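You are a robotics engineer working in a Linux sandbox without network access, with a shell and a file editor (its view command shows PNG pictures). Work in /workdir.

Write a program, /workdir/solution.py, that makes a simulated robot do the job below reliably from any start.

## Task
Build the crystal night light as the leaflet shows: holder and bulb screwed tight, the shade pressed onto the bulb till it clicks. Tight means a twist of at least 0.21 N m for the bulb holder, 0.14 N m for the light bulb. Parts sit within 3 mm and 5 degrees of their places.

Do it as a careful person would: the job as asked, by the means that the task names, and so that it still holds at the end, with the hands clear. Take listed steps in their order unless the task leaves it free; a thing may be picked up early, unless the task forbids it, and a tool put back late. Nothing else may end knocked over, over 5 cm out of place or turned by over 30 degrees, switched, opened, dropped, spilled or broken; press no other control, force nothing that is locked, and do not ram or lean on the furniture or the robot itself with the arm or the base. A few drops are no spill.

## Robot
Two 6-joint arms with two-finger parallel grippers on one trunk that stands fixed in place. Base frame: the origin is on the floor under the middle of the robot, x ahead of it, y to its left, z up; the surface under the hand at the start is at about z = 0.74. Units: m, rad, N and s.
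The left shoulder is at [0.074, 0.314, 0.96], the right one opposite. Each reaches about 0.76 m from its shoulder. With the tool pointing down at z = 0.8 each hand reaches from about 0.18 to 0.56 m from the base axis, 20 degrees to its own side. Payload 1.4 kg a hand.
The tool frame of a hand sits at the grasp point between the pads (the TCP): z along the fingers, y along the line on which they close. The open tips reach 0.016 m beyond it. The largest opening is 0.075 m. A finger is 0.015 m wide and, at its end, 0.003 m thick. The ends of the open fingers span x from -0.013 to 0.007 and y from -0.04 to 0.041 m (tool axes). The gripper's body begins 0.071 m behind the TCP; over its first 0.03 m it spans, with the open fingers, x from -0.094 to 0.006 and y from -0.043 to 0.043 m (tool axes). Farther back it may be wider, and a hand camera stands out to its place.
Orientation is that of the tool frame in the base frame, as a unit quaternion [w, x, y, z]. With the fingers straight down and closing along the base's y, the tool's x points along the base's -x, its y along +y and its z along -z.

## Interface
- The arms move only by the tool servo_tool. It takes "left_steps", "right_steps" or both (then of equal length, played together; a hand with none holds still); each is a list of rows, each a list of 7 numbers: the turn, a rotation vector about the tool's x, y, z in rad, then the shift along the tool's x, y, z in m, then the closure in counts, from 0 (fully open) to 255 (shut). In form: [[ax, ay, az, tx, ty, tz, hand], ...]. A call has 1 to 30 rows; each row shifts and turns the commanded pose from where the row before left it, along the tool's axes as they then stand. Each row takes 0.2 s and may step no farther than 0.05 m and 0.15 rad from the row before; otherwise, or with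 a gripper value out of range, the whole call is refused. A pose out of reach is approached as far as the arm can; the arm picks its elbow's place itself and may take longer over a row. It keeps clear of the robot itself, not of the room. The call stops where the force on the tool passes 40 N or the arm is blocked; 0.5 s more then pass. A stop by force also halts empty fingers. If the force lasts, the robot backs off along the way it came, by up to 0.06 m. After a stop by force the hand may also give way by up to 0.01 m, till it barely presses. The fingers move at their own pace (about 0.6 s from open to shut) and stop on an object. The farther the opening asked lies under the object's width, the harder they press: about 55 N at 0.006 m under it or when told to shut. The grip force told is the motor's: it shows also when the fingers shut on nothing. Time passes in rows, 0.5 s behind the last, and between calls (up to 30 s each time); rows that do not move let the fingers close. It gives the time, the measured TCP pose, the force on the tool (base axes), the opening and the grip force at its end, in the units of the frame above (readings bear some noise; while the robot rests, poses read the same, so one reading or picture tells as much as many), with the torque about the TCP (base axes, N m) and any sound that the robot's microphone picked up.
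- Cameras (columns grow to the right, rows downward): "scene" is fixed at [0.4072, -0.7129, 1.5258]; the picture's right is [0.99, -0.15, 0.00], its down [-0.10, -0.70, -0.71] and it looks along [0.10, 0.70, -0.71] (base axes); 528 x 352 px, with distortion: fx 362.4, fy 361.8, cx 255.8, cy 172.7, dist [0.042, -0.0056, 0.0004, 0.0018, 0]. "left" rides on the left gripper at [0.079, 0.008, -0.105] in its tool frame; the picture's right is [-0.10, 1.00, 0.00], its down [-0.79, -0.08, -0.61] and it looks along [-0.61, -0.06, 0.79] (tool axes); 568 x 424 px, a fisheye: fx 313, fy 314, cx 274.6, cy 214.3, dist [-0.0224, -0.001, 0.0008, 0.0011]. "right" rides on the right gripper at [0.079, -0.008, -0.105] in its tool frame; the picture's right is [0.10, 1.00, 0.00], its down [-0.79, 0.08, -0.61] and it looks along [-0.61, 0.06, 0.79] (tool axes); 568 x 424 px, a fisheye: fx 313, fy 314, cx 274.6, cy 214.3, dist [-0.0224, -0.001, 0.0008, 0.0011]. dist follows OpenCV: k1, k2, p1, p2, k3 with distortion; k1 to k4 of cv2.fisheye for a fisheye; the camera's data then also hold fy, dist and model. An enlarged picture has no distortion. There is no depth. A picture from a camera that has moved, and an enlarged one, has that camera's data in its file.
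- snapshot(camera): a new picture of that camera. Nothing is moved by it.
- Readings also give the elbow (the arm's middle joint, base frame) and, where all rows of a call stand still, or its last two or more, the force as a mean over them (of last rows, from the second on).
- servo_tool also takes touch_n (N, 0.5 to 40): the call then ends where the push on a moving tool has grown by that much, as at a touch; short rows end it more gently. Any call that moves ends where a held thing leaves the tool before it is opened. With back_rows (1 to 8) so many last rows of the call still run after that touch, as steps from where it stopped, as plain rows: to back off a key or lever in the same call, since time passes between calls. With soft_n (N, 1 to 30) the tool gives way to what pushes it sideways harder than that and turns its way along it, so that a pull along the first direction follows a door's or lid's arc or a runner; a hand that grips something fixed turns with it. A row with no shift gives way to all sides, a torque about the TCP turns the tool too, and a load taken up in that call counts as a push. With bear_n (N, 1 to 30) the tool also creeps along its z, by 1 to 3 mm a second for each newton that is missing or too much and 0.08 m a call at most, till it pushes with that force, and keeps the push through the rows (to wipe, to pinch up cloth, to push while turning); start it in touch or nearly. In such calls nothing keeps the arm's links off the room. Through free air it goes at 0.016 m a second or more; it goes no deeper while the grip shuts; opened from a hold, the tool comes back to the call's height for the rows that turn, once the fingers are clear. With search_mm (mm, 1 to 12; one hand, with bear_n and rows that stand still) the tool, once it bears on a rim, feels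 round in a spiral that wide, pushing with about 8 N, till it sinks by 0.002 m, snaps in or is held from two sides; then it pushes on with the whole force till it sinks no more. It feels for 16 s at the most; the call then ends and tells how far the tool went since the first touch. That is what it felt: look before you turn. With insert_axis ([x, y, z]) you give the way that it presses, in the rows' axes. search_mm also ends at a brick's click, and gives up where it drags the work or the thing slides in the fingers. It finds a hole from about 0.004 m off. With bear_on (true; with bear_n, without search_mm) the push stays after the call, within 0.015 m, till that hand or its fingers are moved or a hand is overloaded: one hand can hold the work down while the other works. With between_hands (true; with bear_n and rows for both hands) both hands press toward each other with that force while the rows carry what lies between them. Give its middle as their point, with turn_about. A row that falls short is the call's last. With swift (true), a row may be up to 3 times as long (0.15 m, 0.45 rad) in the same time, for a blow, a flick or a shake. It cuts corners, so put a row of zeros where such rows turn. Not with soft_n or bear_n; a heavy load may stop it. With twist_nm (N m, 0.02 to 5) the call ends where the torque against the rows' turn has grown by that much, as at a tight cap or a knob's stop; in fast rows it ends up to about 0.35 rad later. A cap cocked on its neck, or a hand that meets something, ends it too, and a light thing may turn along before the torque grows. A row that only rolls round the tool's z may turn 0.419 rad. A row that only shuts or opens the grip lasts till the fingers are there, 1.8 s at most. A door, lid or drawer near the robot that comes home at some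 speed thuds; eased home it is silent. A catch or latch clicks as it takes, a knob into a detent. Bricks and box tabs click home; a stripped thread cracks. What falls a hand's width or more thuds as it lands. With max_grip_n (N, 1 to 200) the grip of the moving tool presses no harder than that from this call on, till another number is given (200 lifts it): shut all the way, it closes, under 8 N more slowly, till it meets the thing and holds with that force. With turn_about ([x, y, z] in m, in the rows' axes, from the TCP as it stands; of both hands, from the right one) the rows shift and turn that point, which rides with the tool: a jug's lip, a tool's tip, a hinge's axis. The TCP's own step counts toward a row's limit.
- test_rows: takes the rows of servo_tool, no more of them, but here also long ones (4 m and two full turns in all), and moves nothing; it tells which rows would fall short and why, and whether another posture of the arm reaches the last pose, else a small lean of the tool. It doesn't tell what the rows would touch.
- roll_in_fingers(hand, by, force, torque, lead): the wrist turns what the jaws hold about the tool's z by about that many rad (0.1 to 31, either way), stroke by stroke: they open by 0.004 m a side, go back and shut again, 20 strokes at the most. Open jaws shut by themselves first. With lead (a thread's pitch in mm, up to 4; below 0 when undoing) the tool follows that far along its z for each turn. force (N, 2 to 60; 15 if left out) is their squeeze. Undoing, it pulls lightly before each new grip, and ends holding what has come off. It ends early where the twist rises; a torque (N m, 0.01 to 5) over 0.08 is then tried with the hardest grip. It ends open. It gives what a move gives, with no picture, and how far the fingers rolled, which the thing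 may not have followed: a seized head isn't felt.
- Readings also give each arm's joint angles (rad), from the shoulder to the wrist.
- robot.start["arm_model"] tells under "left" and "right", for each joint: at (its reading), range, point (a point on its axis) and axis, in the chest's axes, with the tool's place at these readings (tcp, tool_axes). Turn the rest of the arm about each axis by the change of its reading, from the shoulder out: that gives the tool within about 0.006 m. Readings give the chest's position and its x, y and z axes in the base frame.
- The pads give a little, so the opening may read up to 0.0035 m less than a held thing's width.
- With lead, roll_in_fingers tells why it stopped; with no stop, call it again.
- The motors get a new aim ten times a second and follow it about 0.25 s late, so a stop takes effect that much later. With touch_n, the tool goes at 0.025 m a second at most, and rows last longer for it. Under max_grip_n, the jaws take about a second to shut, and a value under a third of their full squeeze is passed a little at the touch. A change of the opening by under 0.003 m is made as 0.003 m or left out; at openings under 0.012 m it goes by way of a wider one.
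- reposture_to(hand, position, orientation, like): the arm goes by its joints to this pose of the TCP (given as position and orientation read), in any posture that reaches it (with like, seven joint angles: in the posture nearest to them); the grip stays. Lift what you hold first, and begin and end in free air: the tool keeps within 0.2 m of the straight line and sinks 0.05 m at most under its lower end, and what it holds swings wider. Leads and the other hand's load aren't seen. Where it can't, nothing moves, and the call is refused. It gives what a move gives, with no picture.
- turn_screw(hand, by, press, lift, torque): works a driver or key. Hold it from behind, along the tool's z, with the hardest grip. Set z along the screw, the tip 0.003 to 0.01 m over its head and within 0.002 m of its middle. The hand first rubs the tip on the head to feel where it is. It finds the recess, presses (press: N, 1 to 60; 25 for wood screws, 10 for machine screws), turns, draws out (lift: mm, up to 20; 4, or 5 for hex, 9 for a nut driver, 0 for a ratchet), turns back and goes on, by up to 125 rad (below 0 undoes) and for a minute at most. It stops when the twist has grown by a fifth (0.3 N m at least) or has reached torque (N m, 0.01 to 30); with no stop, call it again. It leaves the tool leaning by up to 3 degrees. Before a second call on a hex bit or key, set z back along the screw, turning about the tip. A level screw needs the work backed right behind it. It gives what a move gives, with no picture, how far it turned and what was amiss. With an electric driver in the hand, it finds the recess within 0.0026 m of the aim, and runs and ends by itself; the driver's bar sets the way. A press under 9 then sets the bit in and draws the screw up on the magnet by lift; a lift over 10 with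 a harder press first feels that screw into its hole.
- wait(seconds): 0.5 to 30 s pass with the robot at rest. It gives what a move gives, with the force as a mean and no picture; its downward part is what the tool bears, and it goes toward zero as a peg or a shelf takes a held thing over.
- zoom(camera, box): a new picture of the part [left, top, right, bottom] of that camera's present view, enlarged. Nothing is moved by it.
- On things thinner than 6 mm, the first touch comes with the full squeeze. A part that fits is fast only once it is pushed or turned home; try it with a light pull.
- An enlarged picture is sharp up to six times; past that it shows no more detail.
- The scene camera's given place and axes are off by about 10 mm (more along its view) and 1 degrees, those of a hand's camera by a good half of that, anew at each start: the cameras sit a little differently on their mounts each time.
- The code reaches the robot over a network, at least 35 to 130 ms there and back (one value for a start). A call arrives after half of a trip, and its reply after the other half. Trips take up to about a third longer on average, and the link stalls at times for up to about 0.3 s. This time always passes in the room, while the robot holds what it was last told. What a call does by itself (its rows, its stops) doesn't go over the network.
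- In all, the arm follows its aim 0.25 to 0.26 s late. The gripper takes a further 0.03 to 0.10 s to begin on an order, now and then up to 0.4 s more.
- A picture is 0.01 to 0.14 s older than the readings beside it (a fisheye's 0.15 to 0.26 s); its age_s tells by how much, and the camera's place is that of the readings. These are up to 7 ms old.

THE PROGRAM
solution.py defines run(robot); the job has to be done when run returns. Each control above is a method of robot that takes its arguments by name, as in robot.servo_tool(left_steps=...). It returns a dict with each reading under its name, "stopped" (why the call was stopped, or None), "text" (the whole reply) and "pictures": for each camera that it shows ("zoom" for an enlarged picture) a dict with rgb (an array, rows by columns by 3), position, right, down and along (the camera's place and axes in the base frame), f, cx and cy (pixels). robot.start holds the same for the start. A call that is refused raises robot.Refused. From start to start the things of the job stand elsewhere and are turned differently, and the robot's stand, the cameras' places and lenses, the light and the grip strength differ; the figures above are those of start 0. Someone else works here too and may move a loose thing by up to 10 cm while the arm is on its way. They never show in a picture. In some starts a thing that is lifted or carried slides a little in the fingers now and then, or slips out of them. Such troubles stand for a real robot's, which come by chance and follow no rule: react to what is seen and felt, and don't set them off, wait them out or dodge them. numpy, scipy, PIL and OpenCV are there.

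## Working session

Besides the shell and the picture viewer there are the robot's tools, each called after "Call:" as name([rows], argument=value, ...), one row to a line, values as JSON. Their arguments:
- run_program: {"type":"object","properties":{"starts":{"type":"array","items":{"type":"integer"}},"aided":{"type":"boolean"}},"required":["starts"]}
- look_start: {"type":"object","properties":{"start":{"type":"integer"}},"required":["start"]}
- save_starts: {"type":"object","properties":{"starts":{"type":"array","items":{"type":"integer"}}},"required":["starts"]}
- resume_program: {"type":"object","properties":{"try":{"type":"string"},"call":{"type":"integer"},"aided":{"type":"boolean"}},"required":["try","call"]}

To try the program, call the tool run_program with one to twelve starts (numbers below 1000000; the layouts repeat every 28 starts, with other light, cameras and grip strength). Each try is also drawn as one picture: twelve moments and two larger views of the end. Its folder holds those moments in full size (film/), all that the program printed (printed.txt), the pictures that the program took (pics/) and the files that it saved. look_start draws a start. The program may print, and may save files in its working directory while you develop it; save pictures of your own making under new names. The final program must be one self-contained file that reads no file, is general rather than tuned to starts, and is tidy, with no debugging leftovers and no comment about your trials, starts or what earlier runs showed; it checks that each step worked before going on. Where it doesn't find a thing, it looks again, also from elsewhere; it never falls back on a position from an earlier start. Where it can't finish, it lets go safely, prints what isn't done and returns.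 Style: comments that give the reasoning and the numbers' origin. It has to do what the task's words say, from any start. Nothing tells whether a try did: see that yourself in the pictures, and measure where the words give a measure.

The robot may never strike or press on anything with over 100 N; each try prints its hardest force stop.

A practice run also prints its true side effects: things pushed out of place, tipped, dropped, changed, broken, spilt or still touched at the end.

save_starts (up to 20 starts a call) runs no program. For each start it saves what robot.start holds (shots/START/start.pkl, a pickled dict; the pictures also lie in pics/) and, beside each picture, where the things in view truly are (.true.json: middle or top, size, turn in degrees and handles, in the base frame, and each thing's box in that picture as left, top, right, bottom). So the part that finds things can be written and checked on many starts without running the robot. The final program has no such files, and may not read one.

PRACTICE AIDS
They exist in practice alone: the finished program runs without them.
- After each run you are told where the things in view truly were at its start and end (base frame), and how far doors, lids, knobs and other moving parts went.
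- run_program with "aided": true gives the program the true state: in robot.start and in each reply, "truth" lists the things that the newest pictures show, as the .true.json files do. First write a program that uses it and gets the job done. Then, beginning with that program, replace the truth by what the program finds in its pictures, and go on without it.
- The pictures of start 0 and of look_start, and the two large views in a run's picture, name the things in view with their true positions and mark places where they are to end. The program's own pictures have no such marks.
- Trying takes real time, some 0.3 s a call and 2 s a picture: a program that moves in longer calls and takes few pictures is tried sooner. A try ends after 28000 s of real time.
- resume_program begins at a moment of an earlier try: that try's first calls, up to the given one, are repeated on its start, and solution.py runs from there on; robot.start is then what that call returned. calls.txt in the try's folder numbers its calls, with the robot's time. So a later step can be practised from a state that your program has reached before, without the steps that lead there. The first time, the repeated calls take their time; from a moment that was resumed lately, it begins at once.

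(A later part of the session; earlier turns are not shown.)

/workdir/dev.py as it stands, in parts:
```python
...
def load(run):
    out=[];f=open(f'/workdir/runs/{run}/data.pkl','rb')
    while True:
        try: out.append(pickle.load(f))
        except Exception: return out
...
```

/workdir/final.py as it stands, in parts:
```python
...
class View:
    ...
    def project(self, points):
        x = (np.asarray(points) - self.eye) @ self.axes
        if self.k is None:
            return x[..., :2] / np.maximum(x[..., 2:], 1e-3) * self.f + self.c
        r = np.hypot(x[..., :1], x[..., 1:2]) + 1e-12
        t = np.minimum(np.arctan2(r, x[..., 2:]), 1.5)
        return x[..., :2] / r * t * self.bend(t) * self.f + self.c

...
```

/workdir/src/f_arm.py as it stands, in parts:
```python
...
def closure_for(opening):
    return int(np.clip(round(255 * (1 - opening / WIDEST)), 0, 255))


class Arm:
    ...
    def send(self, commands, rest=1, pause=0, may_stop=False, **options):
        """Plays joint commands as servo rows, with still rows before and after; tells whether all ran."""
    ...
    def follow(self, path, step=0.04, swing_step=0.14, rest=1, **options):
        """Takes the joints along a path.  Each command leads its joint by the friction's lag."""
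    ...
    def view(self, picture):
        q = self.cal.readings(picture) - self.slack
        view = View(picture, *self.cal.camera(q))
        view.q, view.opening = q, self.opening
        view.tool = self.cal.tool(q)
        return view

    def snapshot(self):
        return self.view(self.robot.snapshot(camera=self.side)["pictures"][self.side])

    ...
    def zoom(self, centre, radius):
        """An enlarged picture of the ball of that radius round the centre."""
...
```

View /workdir/v/a.png

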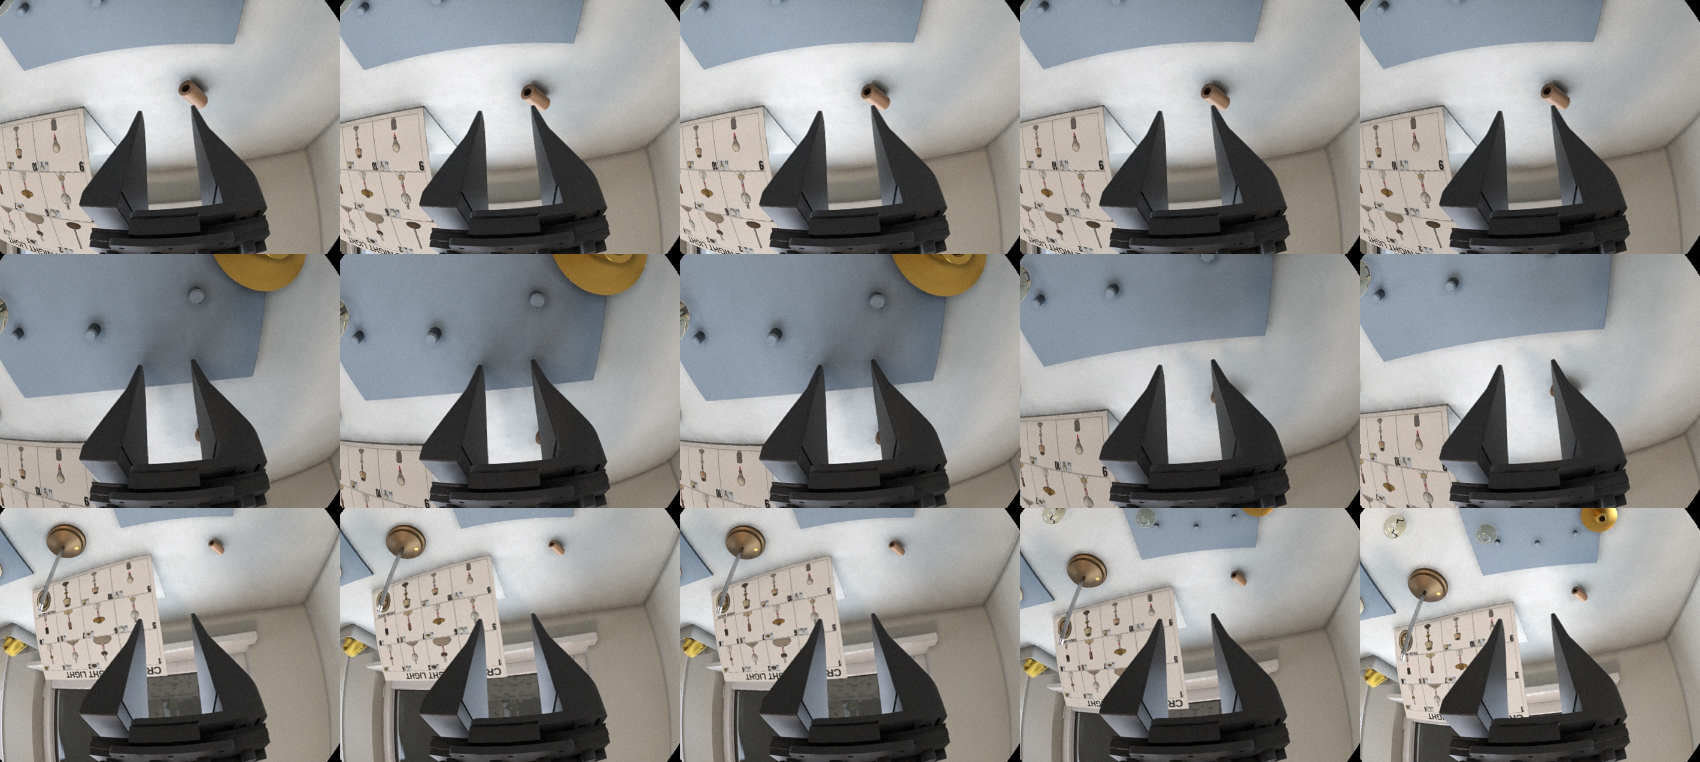

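```bash
cd /workdir && cat runs/048_start169/pics/016_left.json; echo; for k in 016 017 018 020 022 027 028 029 031 033; do python3 -c "
import json;d=json.load(open('runs/048_start169/pics/${k}_left.json'));print('$k',d.get('age_s'),d.get('position'),d.get('along'))"; done; sed -n 10,40p runs/048_start169/calls.txt | cut -c1-260
```

```text
{"position": [0.5024, 0.2782, 0.8821], "right": [0.3048, 0.9506, 0.0596], "down": [0.5484, -0.2263, 0.805], "along": [0.7787, -0.2127, -0.5902], "f": 313.0, "cx": 274.6, "cy": 214.3, "fy": 314.0, "dist": [-0.0224, -0.001, 0.0008, 0.0011], "model": "fisheye", "age_s": 0.189}
016 0.189 [0.5024, 0.2782, 0.8821] [0.7787, -0.2127, -0.5902]
017 0.189 [0.5019, 0.2782, 0.8825] [0.7768, -0.2126, -0.5928]
018 0.189 [0.5021, 0.2782, 0.8829] [0.7776, -0.2127, -0.5917]
020 0.189 [0.5032, 0.2777, 0.8838] [0.7814, -0.2133, -0.5864]
022 0.213 [0.5034, 0.2776, 0.884] [0.7821, -0.2137, -0.5854]
027 0.214 [0.3453, 0.2298, 1.0609] [0.8501, -0.2547, -0.4609]
028 0.214 [0.3463, 0.2295, 1.061] [0.8529, -0.2551, -0.4555]
029 0.214 [0.3467, 0.2293, 1.0605] [0.8539, -0.2552, -0.4535]
031 0.215 [0.347, 0.2291, 1.0603] [0.8548, -0.2556, -0.4517]
033 0.215 [0.3459, 0.2296, 1.0592] [0.8516, -0.255, -0.4581]
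10 8.0 s wait
11 8.8 s servo_tool
12 11.0 s servo_tool
13 11.1 s test_rows
14 11.2 s snapshot
15 11.3 s snapshot
16 11.4 s snapshot
17 12.5 s wait
18 12.6 s snapshot
19 13.7 s wait
20 13.8 s snapshot
21 14.9 s wait
22 15.7 s servo_tool
23 18.3 s servo_tool
24 18.4 s snapshot
25 18.5 s snapshot
26 18.6 s snapshot
27 19.7 s wait
28 19.8 s snapshot
29 20.9 s wait
30 21.0 s snapshot
31 22.1 s wait
32 22.9 s servo_tool
33 25.1 s servo_tool
34 25.2 s snapshot
35 25.3 s snapshot
36 25.4 s snapshot
37 26.5 s wait
38 26.6 s snapshot
39 27.7 s wait
40 27.8 s snapshot
```

```bash
cd /workdir && cat src/f_arm.py
```

```text
# ----------------------------------------------------------------------------------------------
# An arm with its gripper and camera
# ----------------------------------------------------------------------------------------------
class Trouble(Exception):
    """A step did not work; the caller may try again another way."""


class NoWay(Trouble):
    """The hand can't get to a pose."""


class Lost(Trouble):
    """A thing is not where it was believed to be."""

    def __init__(self, shape):
        super().__init__("the %s is not where it was" % shape.name)
        self.shape = shape


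class Grip:
    """How a part is taken: where on its axis (m), how wide it is there, how hard (N), at which leans
    of the fingers against its axis it can go on the lamp, and its tilt when it lies (degrees)."""

    def __init__(self, place, width, force, leans, either_end=False, lying=0):
        self.place, self.width, self.force, self.either_end = place, width, force, either_end
        self.leans, self.lying = np.array(leans) * DEG, lying * DEG
        self.opening = min(WIDEST, width + 0.014)


WIDEST = 0.075
CLEAR_SIGHT = leaning(17 * DEG, np.pi)  # the middle of the camera's view past its fingers (tool axes)
GRIPS = {
    COLLAR: Grip(0.0, 0.034, 14, (20, 70)),
    LARGE_BALL: Grip(0.0, 0.046, 14, (20, 80), True),
    BEAD: Grip(0.001, 0.024, 12, (20, 80), True),
    SMALL_BALL: Grip(0.0, 0.037, 12, (20, 90), True),
    DISH: Grip(0.004, 0.022, 14, (35, 65)),  # held more steeply, it would hide the rod from the camera
    SLEEVE: Grip(0.004, 0.022, 12, (20, 110), True, lying=90),
    HOLDER: Grip(0.003, 0.030, 15, (25, 100), lying=90),
    BULB: Grip(0.0142, 0.0418, 12, (25, 100), lying=72),
    SHADE: Grip(0.040, 0.0145, 30, (30, 70)),
}


class Hold:
    """A thing in the fingers, with its centre and axis in tool axes."""

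    def __init__(self, thing, centre, axis):
        self.thing, self.centre, self.axis = thing, centre, axis

    def end(self):
        """The middle of the thing's lower end."""
        return self.centre + self.thing.shape.bottom * self.axis


def lean_of(axis):
    """Angle between a part's axis (tool axes) and the fingers, positive away from the camera."""
    return np.arctan2(-axis[..., 0], -axis[..., 2])


def hold_at(thing, lean, place, seat):
    """The hold at that lean in which the point at that place on the thing's axis lies at seat (tool axes)."""
    axis = attitude(0, lean).T @ UP
    return Hold(thing, seat - place * axis, axis)


def pivoted(hold, by):
    return Hold(hold.thing, hold.centre, turn([0, by, 0]) @ hold.axis)


def upright(hold, centre, yaw):
    """Tool pose with that heading that holds the part upright at centre."""
    rot = attitude(yaw, lean_of(hold.axis))
    rot = swing(rot @ hold.axis, UP) @ rot
    return centre - rot @ hold.centre, rot


def closure_for(opening):
    return int(np.clip(round(255 * (1 - opening / WIDEST)), 0, 255))


class Arm:
    def __init__(self, robot, side, room):
        self.robot, self.side, self.room = robot, side, room
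        self.q, self.heard = np.delete(robot.start[side + "_joint angles"], 2), ""
        self.read(robot.start)
        self.command = self.q.copy()
        self.closure, self.held, self.other = 0, None, None
        picture = robot.start["pictures"][side]
        p, rot, _ = forward(self.q, side)
        axes = nearest_rotation(np.c_[picture["right"], picture["down"], picture["along"]])
        self.cal = Calibration(side, rot.T @ (picture["position"] - p), rot.T @ axes)
        self.lens = View(picture)

    def read(self, reply):
        self.reply = reply
        reading = np.delete(reply[self.side + "_joint angles"], 2)  # the third reading is a dummy
        self.slack = np.clip(reading - self.q, -PLAY, PLAY)
        self.q = reading - self.slack
        self.opening = reply[self.side + "_gripper_width"]
        self.heard += str(reply.get("heard") or "")

    def pose(self):
        return self.cal.tool(self.q)

    def heading(self, point):
        """The direction from the arm's first joint to a point."""
        return float(np.arctan2(point[1] - 0.3 * MIRROR[self.side][1], point[0] - 0.06))

    def span(self, points):
        """Distance of points from the first joint's axis."""
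        return np.hypot(points[..., 0] - 0.06, points[..., 1] - 0.3 * MIRROR[self.side][1])

    def lever(self, point):
        """Level distance of a point from the shoulder joint's axis."""
        return self.span(point) - 0.02

    def reach(self, p, rot, room=0.04):
        q = self.cal.joints(p, rot)
        if np.any(joint_room(q) < room):
            raise NoWay("a pose is out of the %s arm's reach" % self.side)
        return q

    # ---- moving ----
    def rows(self, commands):
        """The servo rows that lead from each joint command to the next."""
        p, rot, _ = forward(commands, self.side)
        return [[*map(float, rotvec(rot[i].T @ rot[i + 1])), *map(float, rot[i].T @ (p[i + 1] - p[i])), self.closure]
                for i in range(len(p) - 1)]

    def allows(self, stops):
        """Whether the robot, which keeps clear of itself by its own rules, would go through those joint waypoints."""
        leads = [b + np.sign(b - a) * friction_lag(b) for a, b in zip([self.q] + stops, stops)]
        path = [np.linspace(a, b, 24 // len(stops) + 1)[1:] for a, b in zip([self.command] + leads, leads)]
        return "fall short" not in self.robot.test_rows(**{self.side + "_steps": self.rows([self.command, *chain(*path)])})["text"]

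    def send(self, commands, rest=1, pause=0, may_stop=False, **options):
        """Plays joint commands as servo rows, with still rows before and after; tells whether all ran."""
        commands = [self.command] * (1 + pause) + list(commands)
        commands += commands[-1:] * rest
        rows = self.rows(commands)
        for i in range(0, len(rows), 30):  # a call takes 30 rows
            reply = self.robot.servo_tool(**{self.side + "_steps": rows[i:i + 30]}, **options)
            self.read(reply)
            self.other.read(reply)
            self.command = commands[min(i + 30, len(rows))]
            short = re.search(r"row (\d+): .*short by (\S+) m and (\S+) rad", reply["text"])
            if reply["stopped"]:  # this sets the commands of both arms to where they stand
                self.command, self.other.command = self.q.copy(), self.other.q.copy()
            elif short:  # a row out of reach is the last, and the command stays about that far before its end
                n, lag = i + int(short[1]), 2 * friction_lag(self.q)
                share = max(float(short[2]) / (norm(rows[n - 1][3:6]) + 0.001), float(short[3]) / (norm(rows[n - 1][:3]) + 0.01))
                self.command = self.q + np.clip(commands[n] + min(share, 1) * (commands[n - 1] - commands[n]) - self.q, -lag, lag)
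            cut = reply["stopped"] or any("out of reach" in key for key in reply)
            self.feel_load(reply["stopped"] or "")
            if reply["stopped"] and not may_stop:
                raise Trouble("the %s arm was stopped: %s" % (self.side, reply["stopped"]))
            if cut:
                return False
        return True

    def feel_load(self, stopped):
        """Raises Lost if the thing is no longer between the fingers (whose pads give 3.5 mm)."""
        if self.held and (self.opening < GRIPS[self.held.thing.shape].width - 0.006 or "left the tool" in stopped):
            thing = self.unload()
            thing.centre[2] = TABLE + thing.shape.reach
            raise Lost(thing.shape)

    def unload(self):
        """Notes that the thing in the hand stays where it is now."""
        hold, (p, rot) = self.held, self.pose()
        hold.thing.centre, hold.thing.axis, self.held = p + rot @ hold.centre, rot @ hold.axis, None
        return hold.thing

    def relax(self):
        """Takes the command back to where the arm stands, so that it no longer pushes."""
        self.send(list(np.linspace(self.command, self.q, 10)[1:]), may_stop=True)

    def follow(self, path, step=0.04, swing_step=0.14, rest=1, **options):
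        """Takes the joints along a path.  Each command leads its joint by the friction's lag."""
        at, lead, commands = self.q, self.command - self.q, [self.command]
        for q in path:
            move, lag = q - at, friction_lag(q)
            way = np.sign(move)
            sliding = (lead * way > 0.6 * lag) & (lead * way < 1.6 * lag + 0.004) & (np.abs(move) < 0.03)
            moves = np.abs(move) > 0.0015
            lead = np.where(moves & ~sliding, way * lag, lead)
            at = np.where(moves, q, at)
            commands.append(at + lead)
        fine = np.concatenate([np.linspace(a, b, 41)[1:] for a, b in zip(commands, commands[1:])])
        fine = np.r_[[self.command], fine]
        p, rot, _ = forward(fine, self.side)
        turned = np.linalg.norm(np.diff(rot, axis=0), axis=(1, 2)) / np.sqrt(2)
        shares = np.c_[np.linalg.norm(np.diff(p, axis=0), axis=1) / step, turned / swing_step, np.abs(np.diff(fine, axis=0)) / JOINT_STEP]
        rows = np.r_[0, np.cumsum(shares.max(1) + 1e-9)]
        marks = np.linspace(0, rows[-1], int(np.ceil(rows[-1])) + 1)[1:]
        return self.send(list(np.array([np.interp(marks, rows, j) for j in fine.T]).T), rest, **options)

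    def straight(self, p, rot, pivot=np.zeros(3)):
        """Joint path on which the point pivot (tool axes) goes straight to its place at that pose."""
        p0, rot0 = self.pose()
        a, b, spin = p0 + rot0 @ pivot, p + rot @ pivot, rotvec(rot @ rot0.T)
        share = np.linspace(0, 1, 2 + int(max(norm(b - a) / 0.012, norm(spin) / 0.08)))[1:]
        rots = np.array([turn(s * spin) @ rot0 for s in share])
        return self.reach(a + share[:, None] * (b - a) - rots @ pivot, rots, 0.0)

    def line(self, p, rot=None, step=0.025, pivot=np.zeros(3), **options):
        return self.follow(self.straight(p, self.pose()[1] if rot is None else rot, pivot), step, **options)

    def back_off(self, shift, step=0.025):
        """Shifts the hand straight by that much, or by as much of it as is in reach."""
        p, rot = self.pose()
        share = np.linspace(0, 1, 9)[1:, None]
        path = self.cal.joints(p + share * shift, rot)
        path = path[np.logical_and.accumulate(joint_room(path) > 0.01)]
        if len(path):
            self.follow(path, step, rest=2)

    def settle(self, p, rot, point=np.zeros(3), level=0.0008, height=0.0012, tilt=0.025, tries=8):
        """Nudges the hand till its point (tool axes) is that near its place at the pose, or is a
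        millimetre over something that it has come down on.

        A joint that moves at all moves by jumps, so each nudge uses the joints that do least harm.
        """
        def miss(q):
            now, axes = self.cal.tool(q)
            return np.r_[(p + rot @ point - now - axes @ point) / [level, level, height], rotvec(rot @ axes.T) / tilt]

        def worst(e):
            return max(norm(e[:2]), abs(e[2]), norm(e[3:]))

        for _ in range(tries):
            if self.reply[self.side + "_contact_force"][2] > 7 and miss(self.q)[2] < 0:  # in free air it reads under 5 N
                self.relax()
                p = p + (0.001 - height * miss(self.q)[2]) * UP
            e = miss(self.q)
            if worst(e) < 1:
                break
            jac = np.array([e - miss(self.q + 1e-3 * d) for d in np.eye(6)]).T / 1e-3
            lead, lag = self.command - self.q, friction_lag(self.q)
            options = []
            for bits in range(1, 64):
                used = (bits >> np.arange(6)) % 2
                move = np.linalg.lstsq(jac * used, e, rcond=1e-6)[0] * used
                rest = e - jac @ move
                doubt = jac * used * JUMP * np.where(move * lead > 0, 1, 1.4)
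                options.append((worst(rest) > 0.6, rest @ rest + np.sum(doubt ** 2), bits, move))
            move = min(options)[3]
            way = np.sign(move)
            goal = np.where(way, self.q + move + way * np.maximum(lead * way + 0.0005, 0.8 * lag), self.command)
            if not self.send(list(np.linspace(self.command, goal, 3 + int(np.abs(move).max() / 0.03))[1:])):
                break

    def poise(self, p, rot, point, height, level):
        """Settles the hand's point that far over its place at the pose, on the arc on which it will sink."""
        q = self.reach(p, rot, 0.0)
        q[1] -= height / self.lever(p + rot @ point)
        self.settle(*self.cal.tool(q), point, level, 0.003, 0.03)

    def sink(self, p, rot, point):
        """Lowers the hand's point to its height at the pose; gives how far from its place it ends.

        The lamp's top is level with the shoulder, so that joint alone takes the hand straight down
        there.  The others, whose jumps would throw it aside, are eased off till friction holds them.
        """
        def miss():
            now, axes = self.pose()
            return now + axes @ point - p - rot @ point

        lag = friction_lag(self.q)
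        command = self.q + 0.5 * (self.command - self.q) - 0.2 * lag * self.slack / PLAY
        for _ in range(3):
            if miss()[2] < 0.002 or norm(miss()[:2]) > 0.005:
                break
            command[1] = max(self.command[1], self.q[1] + lag[1]) + miss()[2] / self.lever(p + rot @ point)
            eased = np.r_[command[0], self.command[1], command[2:]]
            self.send(list(np.linspace(eased, command, 2 + int((command[1] - eased[1]) / 0.012))))
        return miss()

    def grip(self, opening, force=None):
        """Opens to that width or, given a force (N), shuts on what lies between the fingers."""
        self.closure = 255 if force else closure_for(opening)
        self.send([], rest=1, **({"max_grip_n": force} if force else {}))

    # ---- keeping clear ----
    def spheres(self, q, opening=None, load=True):
        """Centres and radii of the spheres that cover the hand, its load, wrist and forearm."""
        p, rot, joints = forward(q + self.cal.x[:6], self.side)
        hand = hand_spheres(self.opening if opening is None else opening)
        if self.held and load:
            hold, shape = self.held, self.held.thing.shape
            e = np.array(across(hold.axis))
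            for radius, lo, hi, _ in np.array(SOLIDS[shape]) * 1e-3:
                size = min(radius, (hi - lo) / 2)
                ring = np.r_[e, -e, (e + e[::-1] * [[1], [-1]]) * 0.707, -(e + e[::-1] * [[1], [-1]]) * 0.707]
                for z in (lo + size, hi - size):
                    hand = np.r_[hand, np.c_[hold.centre + z * hold.axis + ring * (radius - size), [size] * 8]]
        centres = p[..., None, :] + np.einsum("...ij,nj->...ni", rot, hand[:, :3])
        share = np.array([0, 0.25, 0.5, 0.75])[:, None]
        links = np.concatenate([joints[..., 4:5, :], joints[..., 3:4, :] * (1 - share) + joints[..., 2:3, :] * share], -2)
        return np.concatenate([centres, links], -2) + self.cal.shift, np.r_[hand[:, 3], [0.04] * 5]

    def clearance(self, q, opening=None, skip=(), load=True):
        centres, radii = self.spheres(q, opening, load)
        skip = list(skip) + ([self.held.thing.shape] if self.held else [])
        d = np.minimum(self.room.floor_distance(centres), self.room.distance(centres, skip))
        theirs, sizes = self.other.spheres(self.other.q)
        big = sizes > 0.012
        d = np.minimum(d, (np.linalg.norm(centres[..., None, :] - theirs[big], axis=-1) - sizes[big] - 0.015).min(-1))
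        return (d - radii).min(-1)

    def route(self, goal, margin=0.03):
        """Joint waypoints to the goal that keep the margin, but for a cone round each end."""
        ends = np.array([self.q, goal])
        spare, (places, rots) = self.clearance(ends), self.cal.tool(ends)

        def shortfall(stops):
            q = np.concatenate([np.linspace(a, b, 3 + int(np.abs(b - a).max() / 0.06)) for a, b in zip(stops, stops[1:])])
            away = np.linalg.norm(self.cal.tool(q)[0][:, None] - places, axis=2)
            return float(np.max(np.minimum(margin, (spare - 0.004 + 0.15 * away).min(1)) - self.clearance(q)))

        def raised(k):
            """The end itself, and poses over it that are in reach, leaning more where they must."""
            found = [[]]
            for height in (places[k][2] + 0.05, 0.9, 1.0, 1.08):
                for tip in (0.0, 0.3, 0.6):
                    q = self.cal.joints(np.r_[places[k][:2], height], rots[k] @ turn([0, -tip, 0]))
                    if height > places[k][2] + 0.02 and joint_room(q) > 0.05:
                        found.append([q])
                        break
            return found

        between = [[]] + [[self.cal.joints(np.array([0.06, 0.3 * MIRROR[self.side][1], z]) + 0.33 * leaning(np.pi / 2, -b), attitude(-b, 0.7))]
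                          for z in (1.02, 1.12) for b in (ends[:, 0].mean() * MIRROR[self.side][1],)]
        ways = [[self.q] + a + m + b + [goal] for a in raised(0) for b in raised(1) for m in between]
        ways.sort(key=lambda w: np.abs(np.diff(w, axis=0) * [2, 2, 2, 1, 1, 0.5]).max(1).sum() + 0.1 * len(w))

        def passable():
            """The ways that keep the margin, shortest first, and then those that keep much of it."""
            narrow = []
            for way in ways:
                short = shortfall(way)
                if short <= 0:
                    yield way
                elif short < 0.6 * margin:
                    narrow.append((short, way))
            yield from (way for _, way in sorted(narrow, key=lambda pair: pair[0]))

        for way in islice(passable(), 6):
            if self.allows(way[1:]):
                return way[1:]
        raise NoWay("the %s arm has no clear way" % self.side)

    def travel(self, goal, step=0.04, rest=1):
        stops = self.route(goal)
        for q in stops:
            if not self.follow([q], step, rest=rest if q is stops[-1] else 0):
                raise NoWay("the %s arm fell short on its way" % self.side)
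        # The command can't be read back.  A miss that friction doesn't explain means it is elsewhere.
        miss, lag = self.q - goal, friction_lag(goal)
        self.command = self.command + miss - np.clip(miss, -lag, lag)

    def park(self):
        """Moves the hand out to the side, well over the table and clear of the other arm."""
        mirror = MIRROR[self.side]
        q = self.reach(np.array([0.28, 0.46, 1.0]) * mirror, attitude(0.63 * mirror[1], 0.5))
        if np.abs(q - self.q).max() > 0.1:
            self.travel(q)

    # ---- seeing ----
    def view(self, picture):
        q = self.cal.readings(picture) - self.slack
        view = View(picture, *self.cal.camera(q))
        view.q, view.opening = q, self.opening
        view.tool = self.cal.tool(q)
        return view

    def snapshot(self):
        return self.view(self.robot.snapshot(camera=self.side)["pictures"][self.side])

    def aim(self, points):
        """Where points lie in the camera's whole picture as the arm now stands."""
        self.lens.eye, self.lens.axes = self.cal.camera(self.q)
        return self.lens.project(points)

    def sees(self, point, within=0.35):
        """Whether a point is near and in the part of the picture that the hand leaves free."""
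        p, rot = self.pose()
        sight = rot.T @ (point - p) - self.cal.eye
        return norm(sight) < within and angle(sight, CLEAR_SIGHT) < 22 * DEG

    def zoom(self, centre, radius):
        """An enlarged picture of the ball of that radius round the centre."""
        u = self.aim(centre)
        half = np.clip(radius * self.lens.scale(centre), 48, 200)  # 48 px is six times enlarged
        if np.any(np.abs(u - self.lens.size / 2) > self.lens.size / 2 + half / 2):
            raise Trouble("out of the camera's view")
        u = np.clip(u, half, self.lens.size - half)
        box = [int(x) for x in np.r_[np.round(u) - int(half), np.round(u) + int(half)]]
        return self.view(self.robot.zoom(camera=self.side, box=box)["pictures"]["zoom"])
```

```bash
cd /workdir && cat mk.sh && cat src/x2.py | head -120; cat src/d_kin.py | head -90
```

```text
#!/bin/sh
export LC_ALL=C; cd /workdir; cat src/[a-w]*_*.py src/x2.py src/$1.py > solution.py; python3 -m py_compile solution.py
# ---- development harness ----
import pickle,time,traceback,io
np.set_printoptions(precision=1,suppress=True,linewidth=200)
F=open('log.txt','w');DATA=open('data.pkl','wb');MOVES=[];COUNT=[0,0]
SH={s.name:s for s in LOOKS}
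def fmt(w): return '%.4g'%w if isinstance(w,(float,np.floating)) else str(w)
class Counted:
    def __init__(s,r): s.r=r;s.start=r.start;s.Refused=r.Refused;s.last=r.start;s.seen={};s.drop=None
    def __getattr__(s,k):
        f=getattr(s.r,k)
        def g(**a):
            COUNT[0]+=1
            if k=='servo_tool' and s.drop is not None:
                key=[x for x in a if x.endswith('_steps')][0];side=key[:-6];rows=a[key]
                if s.drop<len(rows):
                    n,s.drop=s.drop,None;w=closure_for(s.last[side+'_gripper_width']+.007)
                    r=f(**{key:rows[:n]+[x[:6]+[w] for x in (rows[n:]+[[0.0]*7]*2)[:2]]});print('  FORCED DROP at',r[side+'_position'],file=F,flush=True)
                    r=f(**{key:[[0.0]*6+[255]]});r=s.r.reposture_to(hand=side,position=list(r[side+'_position']),orientation=list(r[side+'_orientation']),like=list(r[side+'_joint angles']))
                    r['stopped']='the held thing left the tool';s.last=r;return r
                s.drop-=len(rows)
            r=f(**a)
            if 'time' in r: s.last=r
            if r.get('truth'): s.seen=r['truth']
            return r
        return g
class P(pickle.Pickler):
    def persistent_id(s,o): return o.name if isinstance(o,Shape) else 'robot' if isinstance(o,Counted) else 'big' if isinstance(o,np.ndarray) and o.size>50000 else None
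class Dev(Job):
    first=0
    def say(s,*w): print('%.0f'%s.robot.last['time'],*map(fmt,w),file=F,flush=True)
    def truth(s,*shapes):
        T=[t for t in s.robot.seen if SH.get(t['name']) in shapes]
        if T: s.say('   TRUTH',*['%s %s t%d y%d;'%(t['name'][-6:],np.round(np.array(t['centre'])*1000).astype(int),t['tilt'],t['yaw']) for t in T])
    def show(s,v,fits,*w,quiet=False):
        n=COUNT[1];COUNT[1]+=1;quiet or s.say('#%d'%n,*[f.shape.name[-6:]+' %.2f/%.2f'%(f.score,f.shown) for f in fits[:3]],*w)
        im=np.clip(v.rgb,0,255).astype(np.uint8).copy()
        pickle.dump((n,w[0] if w else '',cv2.imencode('.jpg',im,[1,97])[1],dict(f=v.f,c=v.c,k=v.k,eye=v.eye,axes=v.axes,q=v.q,tool=v.tool,opening=v.opening,screens=[(t.shape.name,t.centre,t.axis) for t in v.screens]),[(f.shape.name,f.centre,f.axis,f.score) for f in fits]),DATA);DATA.flush()
        for f,col in zip(fits,[(255,0,0),(0,255,0),(0,255,255),(255,0,255)]*9):
            for p in v.lines(f.shape,f.centre,f.axis,7/v.scale(f.centre))[3]:
                if np.abs(p).max()<5000: cv2.circle(im,tuple(int(x) for x in np.round(p*16)),14,col,-1,cv2.LINE_AA,4)
        cv2.putText(im,'%d %s %s'%(n,w[0] if w else '',' '.join('%.2f'%f.score for f in fits[:3])),(5,24),0,.8,(255,255,0),2,cv2.LINE_AA)
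        cv2.imwrite('d%03d.jpg'%n,im[...,::-1],[1,80])
    def peek(s,arm,tag,c=None,r=.06): s.show(arm.snapshot() if c is None else arm.zoom(c,r),[],tag)
    def checkpoint(s,n):
        s.say('##### STEP',n,'call',COUNT[0],'cpu %.0f'%time.process_time())
        try:
            with open('state%s.pkl'%n,'wb') as f: P(f).dump({k:v for k,v in s.__dict__.items()})
        except Exception as e: s.say('PICKLE',e)
    def attempt(s,step,*a):
        s.skip=getattr(s,'skip',0)-1
        return None if s.skip>=0 else super().attempt(step,*a)
    def restore(s,path,skip=0):
        robot=s.robot
        class U(pickle.Unpickler):
            def persistent_load(u,k): return robot if k=='robot' else SH.get(k)
            def find_class(u,m,k): return globals()[k] if k in globals() and 'numpy' not in m else super().find_class(m,k)
        s.__dict__.update(U(open('/workdir/runs/'+path+'.pkl','rb')).load());s.skip=skip;r=robot.start
        for a in (s.left,s.right):
            k=a.side+'_';q=a.q;a.read(robot.reposture_to(hand=a.side,position=list(r[k+'position']),orientation=list(r[k+'orientation']),like=list(r[k+'joint angles'])));a.command=np.delete(r[k+'joint angles'],2);s.say('resync',(a.q-q)*1000)
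_send=Arm.send
def send(s,commands,rest=1,**o):
    q0,c0=s.q,s.command
    try: ok=False;ok=_send(s,commands,rest,**o)
    finally:
        MOVES.append(dict(side=s.side,t=s.reply['time'],q0=q0,c0=c0,q=s.q,c=s.command,n=len(commands),rest=rest,ok=ok,held=s.held is not None,F=s.reply[s.side+'_contact_force'],T=s.reply[s.side+'_torque']))
        if not ok and 'twist' not in str(s.reply['stopped']): print('  STOP',s.reply['stopped'] or [k+':'+str(v)[:200] for k,v in s.reply.items() if 'reach' in k],file=F,flush=True)
        if s.reply.get('heard'): print('  HEARD',s.reply['heard'],file=F,flush=True)
    return ok
Arm.send=send
import sys as _sys,types as _types
def _register():
    _m=_types.ModuleType('devsol');_sys.modules['devsol']=_m
    for _k,_v in list(globals().items()):
        if isinstance(_v,type) and _v.__module__==__name__: _v.__module__='devsol';setattr(_m,_k,_v)
def run(robot):
    _register()
    if 'left' not in robot.start.get('pictures',{}): robot.start['pictures']={k:robot.snapshot(camera=k)['pictures'][k] for k in ('left','right')}
    j=Dev(Counted(robot))
    try: experiment(j)
    except Exception: print(traceback.format_exc()[-1800:],file=F,flush=True);print('CRASH')
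    j.say('END',[s.name[-6:] for s in j.lamp],'cpu %.0f'%time.process_time())
    pickle.dump(MOVES,open('moves.pkl','wb'))
# ----------------------------------------------------------------------------------------------
# Kinematics.  The figures are the left arm's model from robot.start["arm_model"], turned back to
# zero readings; the right arm is its mirror image.
# ----------------------------------------------------------------------------------------------
JOINT_POINTS = np.array([[0.06, 0.3, 0.9191], [0.08, 0.3, 0.96], [0.08, 0.3, 1.224],
                         [0.02, 0.3, 1.469], [-0.0195, 0.3, 1.543], [0.02, 0.2648, 1.543]])
JOINT_AXES = np.array([[0, 0, -1.0], [0, 1, 0], [0, 1, 0], [0, 1, 0], [-1, 0, 0], [0, 1, 0]])
TCP_AT_ZERO = np.array([0.064, 0.1338, 1.543])
TOOL_AT_ZERO = np.array([[1.0, 0, 0], [0, 0, -1], [0, 1, 0]])
JOINT_LOW = np.array([-2.583, -1.536, 0.035, -1.536, 0.035, -2.059])
JOINT_HIGH = np.array([3.019, 2.059, 3.054, 1.536, 3.107, 2.059])
MIRROR = {"left": np.array([1.0, 1, 1]), "right": np.array([1.0, -1, 1])}
SKEW = np.array([np.cross(np.eye(3), a) for a in JOINT_AXES])


def forward(q, side):
    """TCP, tool axes and joint points for one set of joint angles or for many."""
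    q = np.asarray(q, float)
    rot = np.broadcast_to(np.eye(3), q.shape[:-1] + (3, 3))
    shift = np.zeros(q.shape[:-1] + (3,))
    points = []
    for i, (at, k) in enumerate(zip(JOINT_POINTS, SKEW)):
        points.append(rot @ at + shift)
        t = q[..., i, None, None]
        rot = rot @ (np.eye(3) + np.sin(t) * k + (1 - np.cos(t)) * (k @ k))
        shift = points[-1] - rot @ at
    m = MIRROR[side]
    return (rot @ TCP_AT_ZERO + shift) * m, rot @ TOOL_AT_ZERO * np.outer(m, m), np.stack(points, -2) * m


def inverse(p, rot, side, straightest=0.96):
    """Joint angles with the elbow up, for one pose or for many; NaN where the cosine of the elbow's
    bend would exceed straightest, since a nearly straight arm can't be steered finely."""
    m = MIRROR[side]
    p, rot = np.asarray(p) * m, rot * np.outer(m, m)
    wrist = p - 0.044 * rot[..., 0] - 0.1662 * rot[..., 2] - [0.06, 0.3, 0.96]
    base = np.arctan2(wrist[..., 1], wrist[..., 0])
    c, s = np.cos(base)[..., None], np.sin(base)[..., None]
    out, side_way, up = c * rot[..., 0, :] + s * rot[..., 1, :], c * rot[..., 1, :] - s * rot[..., 0, :], rot[..., 2, :]
    bend = np.arctan2(out[..., 2], up[..., 2]) % (2 * np.pi)
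    x = np.hypot(wrist[..., 0], wrist[..., 1]) - 0.074 * np.sin(bend) - 0.02
    z = wrist[..., 2] - 0.074 * np.cos(bend)
    upper, fore = 0.264, np.hypot(0.06, 0.245)
    cos_elbow = (x * x + z * z - upper ** 2 - fore ** 2) / (2 * upper * fore)
    elbow = np.where(np.abs(cos_elbow) < straightest, np.arccos(np.clip(cos_elbow, -1, 1)), np.nan)
    q2 = np.arctan2(x, z) - np.arctan2(fore * np.sin(elbow), upper + fore * cos_elbow)
    q3 = elbow + np.arctan2(0.06, 0.245)
    level = np.cos(bend)[..., None] * out - np.sin(bend)[..., None] * up
    return np.stack([-base, q2, q3, bend - q2 - q3, np.arccos(np.clip(-side_way[..., 2], -1, 1)),
                     np.arctan2(level[..., 1], level[..., 0])], -1)


def jacobian(q, side):
    """How the TCP shifts and the tool turns with each joint."""
    p, rot, _ = forward(q, side)
    ps, rots, _ = forward(q + 1e-5 * np.eye(6), side)
    return np.c_[ps - p, rotvec(rots @ rot.T)].T / 1e-5


def joint_room(q):
    """Distance to the nearest joint stop (rad); negative where a pose is out of reach."""
    return np.nan_to_num(np.minimum(q - JOINT_LOW, JOINT_HIGH - q).min(-1), nan=-1.0)


def attitude(yaw, lean):
    """Tool axes: the fingers lean from straight down toward the heading yaw, the camera under them."""
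    return turn(UP * yaw) @ np.diag([-1.0, 1, -1]) @ turn([0, -lean, 0])


def friction_lag(q):
    """How far each joint trails its command (rad).  The lag grows with the weight on the joint."""
    tcp, rot, points = forward(q, "left")
    out = np.stack([np.cos(q[..., 0]), -np.sin(q[..., 0]), 0 * q[..., 0]], -1)
    hand = tcp - rot @ [0.044, 0, 0.1]
    shoulder = np.abs(np.sum((0.5 * hand + 0.5 * points[..., 2, :] - points[..., 1, :]) * out, -1))
    wrist = np.abs(np.sum((hand - points[..., 3, :]) * out, -1))
    one = np.ones_like(wrist)
    return np.stack([0.008 * one, 0.005 + 0.06 * shoulder, 0.016 * one, 0.010 + 0.16 * wrist,
                     0.013 * one, 0.012 * one], -1)


# Measured with the hand's camera against small steps of each joint (rad): half the play between
# a reading and its link, and how far a joint that breaks loose may miss its aim.
PLAY = np.array([3.2, 1.2, 1.0, 1.2, 1.5, 1.0]) * 1e-3
JUMP = np.array([1.2, 3, 4, 4, 4, 2]) * 1e-3
# A joint pulls toward its command like a spring (N m/rad); one that trails by 0.24 rad counts as blocked.
STIFFNESS = np.array([80.0, 80, 80, 10, 10, 10])
MOST_LEAD = 0.225
# A joint that is asked to turn farther in a row falls behind, and still moves when the next picture is taken.
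JOINT_STEP = np.array([0.12, 0.12, 0.12, 0.18, 0.18, 0.18])
```

```bash
cd /workdir && cat > src/e24.py <<'E'
def experiment(j):
    a=j.left;a.closure=closure_for(0.06)
    A=np.array([0.1,0.79,1.28,0.54,1.59,-0.05]);B=np.array([0.1,1.21,0.61,1.02,1.57,-0.12]);H=np.array([0.27,0.3,1.43,0.98,1.61,0.02])
    C=np.array([0.27,0.65,1.0,1.0,1.61,0.02]);D=np.array([0.27,0.0,1.9,0.8,1.61,0.02])
    a.follow([H],rest=2)
    def series(tag,n=5,servo=False):
        print(tag,'t',a.reply['time'],'c-q',(a.command-a.q)*1000,[k for k in a.reply if not k.startswith(('left','right','chest','pict','time','text','truth'))],file=F)
        if tag=='B': print(a.reply['text'][:900],file=F)
        for k in range(n):
            r=j.robot.snapshot(camera='left');p=r['pictures']['left'];v=a.view(p)
            out=[]
            for t in r.get('truth',[]):
                b=t.get('box') or t.get('boxes')
                if isinstance(b,dict): b=b.get('left')
                if b is not None and len(out)<2: out.append('%s %s'%(t['name'][-6:],np.array([(b[0]+b[2])/2,(b[1]+b[3])/2])-v.project(np.array(t['centre']))))
            if k==0 and tag=='A': print(r['truth'][:1],file=F)
            print('    ',out,v.q*1000,file=F,flush=True)
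            a.send([],rest=1) if servo else j.robot.wait(seconds=0.5)
        a.send([],rest=1)
    a.follow([A],rest=2);series('A',2)
    a.follow([B],rest=2);series('B')
    a.follow([H],rest=2);series('H')
    a.follow([C],rest=2);series('C',3)
    a.follow([D],rest=2);series('D',3)
    a.follow([A],rest=2);series('A2',2)
    a.follow([B],0.008,0.03,rest=2);series('B slow',3)
    a.follow([H],0.008,0.03,rest=2);series('H slow',3)
    a.follow([B],rest=10);series('B rest10',3)
    a.follow([H],rest=10);series('H rest10',3)
E
./mk.sh e24
```

```text
(no output)
```

Call:
run_program(starts=[169], aided=true)

```text
start 169: the program ran to its end; ended at 82 s after 86 calls; force stops 0; side effects: none; picture: runs/049_start169/film.png
truly, at the start (base frame, m): night light foot middle [0.539, -0.05, 0.838], turned 137.0 degrees; bronze collar middle [0.324, 0.243, 0.754], turned -90.0 degrees; large crystal ball middle [0.372, -0.007, 0.763], turned 33.0 degrees; brass bead middle [0.4, 0.336, 0.754], turned -117.0 degrees; small crystal ball middle [0.468, 0.14, 0.764], turned -120.0 degrees; drip dish middle [0.485, 0.334, 0.759], turned 4.0 degrees; candle sleeve middle [0.614, 0.254, 0.751], turned -99.0 degrees; bulb holder middle [0.324, -0.19, 0.763], turned 150.0 degrees; light bulb middle [0.308, -0.43, 0.756], turned 36.0 degrees; small lampshade middle [0.446, -0.339, 0.795], turned -51.0 degrees; crystal ball board middle [0.451, 0.225, 0.749], turned -98.0 degrees; lampshade board middle [0.423, -0.306, 0.751], turned -103.0 degrees
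truly, at the end (base frame, m): night light foot middle [0.539, -0.05, 0.838], turned 137.0 degrees; bronze collar middle [0.324, 0.243, 0.754], turned -90.0 degrees; large crystal ball middle [0.372, -0.007, 0.763], turned 33.0 degrees; brass bead middle [0.4, 0.336, 0.754], turned -117.0 degrees; small crystal ball middle [0.468, 0.14, 0.764], turned -120.0 degrees; drip dish middle [0.484, 0.334, 0.759], turned 4.0 degrees; candle sleeve middle [0.614, 0.254, 0.751], turned -99.0 degrees; bulb holder middle [0.324, -0.19, 0.763], turned 150.0 degrees; light bulb middle [0.308, -0.43, 0.756], turned 36.0 degrees; small lampshade middle [0.446, -0.339, 0.795], turned -51.0 degrees; crystal ball board middle [0.451, 0.225, 0.749], turned -98.0 degrees; lampshade board middle [0.423, -0.306, 0.751], turned -103.0 degrees; night light leaflet middle [0.745, -0.095, 0.873], turned -94.0 degrees
```

```bash
cd /workdir && cat runs/049_start169/log.txt | cut -c1-900
```

```text
A t 4.2 c-q [ -7.2  24.9 -27.  -13.6 -16.5 -14. ] ['stopped']
[{'name': 'night light foot', 'centre': [0.539, -0.05, 0.838], 'size': [0.104, 0.104, 0.196], 'yaw': 137.0, 'tilt': 0, 'foot_top_z': [0.74, 0.936]}]
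     [] [  99.8  789.9 1294.8  530.4 1592.9  -48.5]
     [] [  99.5  789.9 1294.7  530.1 1592.8  -48.6]
B t 9.6 c-q [ -5.2  29.8 -32.   18.9 -13.  -16. ] ['stopped']
time: 9.6
left_position: [0.6034, 0.2531, 0.8047]
left_orientation: [0.143, 0.105, 0.984, -0.001]
left_contact_force: [-5.1, -0.1, 0.1]
left_mean force: [-4.38, 0.12, -0.09]
left_torque: [0.02, -0.01, 0.04]
left_gripper_width: 0.06
left_grasp_force: 0.1
left_joint angles: [0.094, 1.21, 0.0, 0.625, 1.019, 1.567, -0.117]
left_elbow: [0.3261, 0.2751, 1.053]
right_position: [0.2926, -0.1571, 0.9912]
right_orientation: [-0.002, -0.007, 1.0, 0.008]
right_contact_force: [0.1, -1.1, -0.3]
right_mean force: [0.35, -0.03, 0.22]
right_torque: [-0.02, 0.0, 0.0]
right_gripper_width: 0.075
right_grasp_force: 0.0
right_joint angles: [0.469, 0.148, 0.0, 1.621, 1.368, 1.555, 0.456]
right_elbow: [0.1129, -0.2729, 1.221]
left joints allow a turn about the tool's z of: [1.92, -2.269]
chest position: [0.0002, -0.0, 0.9601]
chest axes: [[1.0, 0.0, 0.0], [0.0, 1.0, 0.0], [0.0, 0.0, 1.0]]
     [] [  97.3 1206.6  629.9 1019.7 1568.8 -116.5]
     [] [  97.3 1206.   622.  1019.  1568.5 -116.8]
     [] [  97.2 1206.6  621.1 1019.1 1568.4 -116.8]
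     [] [  97.  1206.2  621.8 1018.6 1568.3 -117. ]
     [] [  97.  1207.   620.2 1019.3 1568.3 -117. ]
H t 19.0 c-q [ 12.2 -17.2  28.  -26.6  17.5  16. ] ['stopped']
     [] [ 265.1  297.1 1419.2  982.5 1607.3   16.7]
     [] [ 264.7  296.3 1421.   977.7 1607.1   16.3]
     [] [ 265.   297.6 1426.5  978.3 1607.5   16. ]
     [] [ 265.3  297.4 1426.8  978.4 1607.6   16.2]
     [] [ 265.4  297.1 1427.6  978.  1607.6   16.2]
C t 27.7 c-q [14.4  8.2  6.  -4.2 18.  16. ] ['stopped']
     [] [ 268.1  665.4  979.6 1024.3 1609.6   19.5]
     [] [ 268.2  665.3  979.8 1024.1 1610.6   19.5]
     [] [ 268.5  665.5  980.  1023.9 1610.6   19.5]
D t 34.7 c-q [  1.4 -10.5  -1.   -5.8   9.    2. ] ['stopped']
     [] [ 280.7   -4.8 1918.   785.3 1617.5   34.4]
     [] [ 280.5   -5.4 1918.9  784.8 1617.5   34.3]
     [] [ 280.4   -5.3 1918.8  784.9 1617.6   34.4]
A2 t 41.5 c-q [-12.2  20.9 -16.  -20.6 -17.5 -14. ] ['stopped']
     [] [ 103.6  794.1 1283.4  537.4 1595.1  -48.4]
     [] [ 103.6  794.2 1283.1  537.2 1595.2  -48.4]
B slow t 47.7 c-q [-11.4  40.8 -58.   30.9 -15.  -14. ] ['stopped']
     [] [ 100.1 1196.2  657.1 1003.5 1568.1 -118.8]
     [] [  99.9 1197.7  645.5 1005.3 1568.1 -119.1]
     [] [  99.7 1197.3  646.3 1004.7 1568.  -119.2]
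H slow t 60.6 c-q [  9.2 -29.2  16.  -14.6  10.5  10. ] ['stopped']
     [] [ 268.5  308.8 1433.2  973.3 1613.2   21.8]
     [] [ 268.6  308.7 1433.3  973.2 1613.3   21.7]
     [] [ 269.   308.5 1433.7  973.2 1613.4   21.9]
B rest10 t 69.2 c-q [-10.2  26.8 -23.   12.9 -15.5 -13. ] ['stopped']
     [] [ 103.1 1213.7  608.5 1024.9 1573.8 -119.6]
     [] [ 102.9 1213.1  609.6 1024.1 1573.7 -119.7]
     [] [ 102.9 1214.   607.8 1024.9 1573.7 -119.7]
H rest10 t 77.9 c-q [ 10.2  -6.2  12.  -12.6  15.5  10. ] ['stopped']
     [] [ 266.7  287.7 1436.8  974.2 1608.    22.1]
     [] [ 267.   287.8 1437.   973.9 1608.1   22.2]
     [] [ 267.1  287.6 1437.4  974.  1608.1   22.2]
82 END ['t foot'] cpu 1
```

```bash
cd /workdir && python3 - <<'E'
import cv2,numpy as np,glob
fs=sorted(glob.glob('runs/049_start169/pics/*_left.png'))[1:]
groups=[('A',2),('B',5),('H',5),('C',3),('D',3),('A2',2),('Bslow',3),('Hslow',3),('Brest',3),('Hrest',3)]
print(len(fs),sum(n for _,n in groups))
sift=cv2.SIFT_create(contrastThreshold=0.01);i=0
m=np.zeros((424,568),np.uint8);m[:170,30:-30]=255;m[:300,30:130]=255
for tag,n in groups:
    K=[sift.detectAndCompute(cv2.imread(f,0),m) for f in fs[i:i+n]];i+=n
    out=[]
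    for k,d in K[:-1]:
        ms=[a for a,b in cv2.BFMatcher().knnMatch(d,K[-1][1],k=2) if a.distance<.7*b.distance]
        s=np.array([np.subtract(k[a.queryIdx].pt,K[-1][0][a.trainIdx].pt) for a in ms])
        out.append((np.round(np.median(s,0),1).tolist() if len(s) else None,len(s)))
    print(tag,out)
E
```

```text
32 32
A [([0.2, 0.4], 75)]
B [([-0.7, 67.0], 4), ([0.4, 6.1], 29), ([0.2, 0.1], 55), ([0.0, 0.1], 57)]
H [([-3.5, -62.1], 94), ([-1.5, -18.1], 115), ([-0.1, -0.1], 170), ([-0.1, -0.1], 153)]
C [([0.4, -0.5], 163), ([-0.1, -0.0], 181)]
D [([0.1, 0.2], 125), ([0.1, -0.1], 133)]
A2 [([0.2, 0.2], 88)]
Bslow [([2.0, 20.8], 25), ([0.2, 0.1], 58)]
Hslow [([0.0, 0.2], 166), ([-0.1, -0.0], 159)]
Brest [([0.9, 7.2], 34), ([0.1, 0.1], 64)]
Hrest [([-0.5, -5.2], 131), ([-0.1, -0.1], 161)]
```

```bash
cd /workdir && cat > src/e25.py <<'E'
def experiment(j):
    a=j.left;a.closure=closure_for(0.06)
    sift=cv2.SIFT_create(contrastThreshold=0.01)
    m=np.zeros((424,568),np.uint8);m[:170,30:-30]=255;m[:300,30:130]=255
    H=np.array([0.27,0.3,1.43,0.98,1.61,0.02])
    a.follow([H],rest=2)
    def shot(): return sift.detectAndCompute(cv2.cvtColor(np.asarray(j.robot.snapshot(camera='left')['pictures']['left']['rgb'])[...,:3],cv2.COLOR_RGB2GRAY),m)
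    def series(tag,scene=None):
        K=[shot()]
        if scene: j.robot.zoom(camera='scene',box=scene)
        for k in range(2):
            j.robot.wait(seconds=0.5+1.5*k);K.append(shot())
        if scene: j.robot.zoom(camera='scene',box=scene)
        out=[]
        for k,d in K[:-1]:
            ms=[x for x,b in cv2.BFMatcher().knnMatch(d,K[-1][1],k=2) if x.distance<.7*b.distance]
            s=np.array([np.subtract(k[x.queryIdx].pt,K[-1][0][x.trainIdx].pt) for x in ms])
            out.append((np.round(np.median(s,0),1).tolist() if len(s) else None,len(s)))
        print(tag,out,a.q*1000,file=F,flush=True);a.send([],rest=1)
    for q3 in (0.61,0.7,0.78,0.86,0.94):
        B=np.array([0.27,0.95-0.6*(q3-.61),q3,1.1-0.4*(q3-.61),1.6,0.0])
        a.follow([B],rest=2);series('B %.2f'%q3,[150,0,400,170] if q3==0.61 else None)
        a.follow([H],rest=2);series('H',[150,0,400,170] if q3==0.61 else None)
    a.follow([np.array([0.27,0.0,2.3,0.5,1.61,0.02])],rest=2);series('E')
    a.follow([H],rest=2);series('H')
E
./mk.sh e25
```

```text
(no output)
```

Call:
run_program(starts=[169], aided=true)

```text
start 169: the program ran to its end; ended at 90 s after 89 calls; force stops 0; side effects: none; picture: runs/050_start169/film.png
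truly, at the start (base frame, m): night light foot middle [0.539, -0.05, 0.838], turned 137.0 degrees; bronze collar middle [0.324, 0.243, 0.754], turned -90.0 degrees; large crystal ball middle [0.372, -0.007, 0.763], turned 33.0 degrees; brass bead middle [0.4, 0.336, 0.754], turned -117.0 degrees; small crystal ball middle [0.468, 0.14, 0.764], turned -120.0 degrees; drip dish middle [0.485, 0.334, 0.759], turned 4.0 degrees; candle sleeve middle [0.614, 0.254, 0.751], turned -99.0 degrees; bulb holder middle [0.324, -0.19, 0.763], turned 150.0 degrees; light bulb middle [0.308, -0.43, 0.756], turned 36.0 degrees; small lampshade middle [0.446, -0.339, 0.795], turned -51.0 degrees; crystal ball board middle [0.451, 0.225, 0.749], turned -98.0 degrees; lampshade board middle [0.423, -0.306, 0.751], turned -103.0 degrees
truly, at the end (base frame, m): night light foot middle [0.539, -0.05, 0.838], turned 137.0 degrees; bronze collar middle [0.324, 0.243, 0.754], turned -90.0 degrees; large crystal ball middle [0.372, -0.007, 0.763], turned 33.0 degrees; brass bead middle [0.4, 0.336, 0.754], turned -117.0 degrees; small crystal ball middle [0.468, 0.14, 0.764], turned -120.0 degrees; drip dish middle [0.485, 0.334, 0.759], turned 4.0 degrees; candle sleeve middle [0.614, 0.254, 0.751], turned -99.0 degrees; bulb holder middle [0.324, -0.19, 0.763], turned 150.0 degrees; light bulb middle [0.308, -0.43, 0.756], turned 36.0 degrees; small lampshade middle [0.446, -0.339, 0.795], turned -51.0 degrees; crystal ball board middle [0.451, 0.225, 0.749], turned -98.0 degrees; lampshade board middle [0.423, -0.306, 0.751], turned -103.0 degrees; night light leaflet middle [0.745, -0.095, 0.873], turned -94.0 degrees
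```

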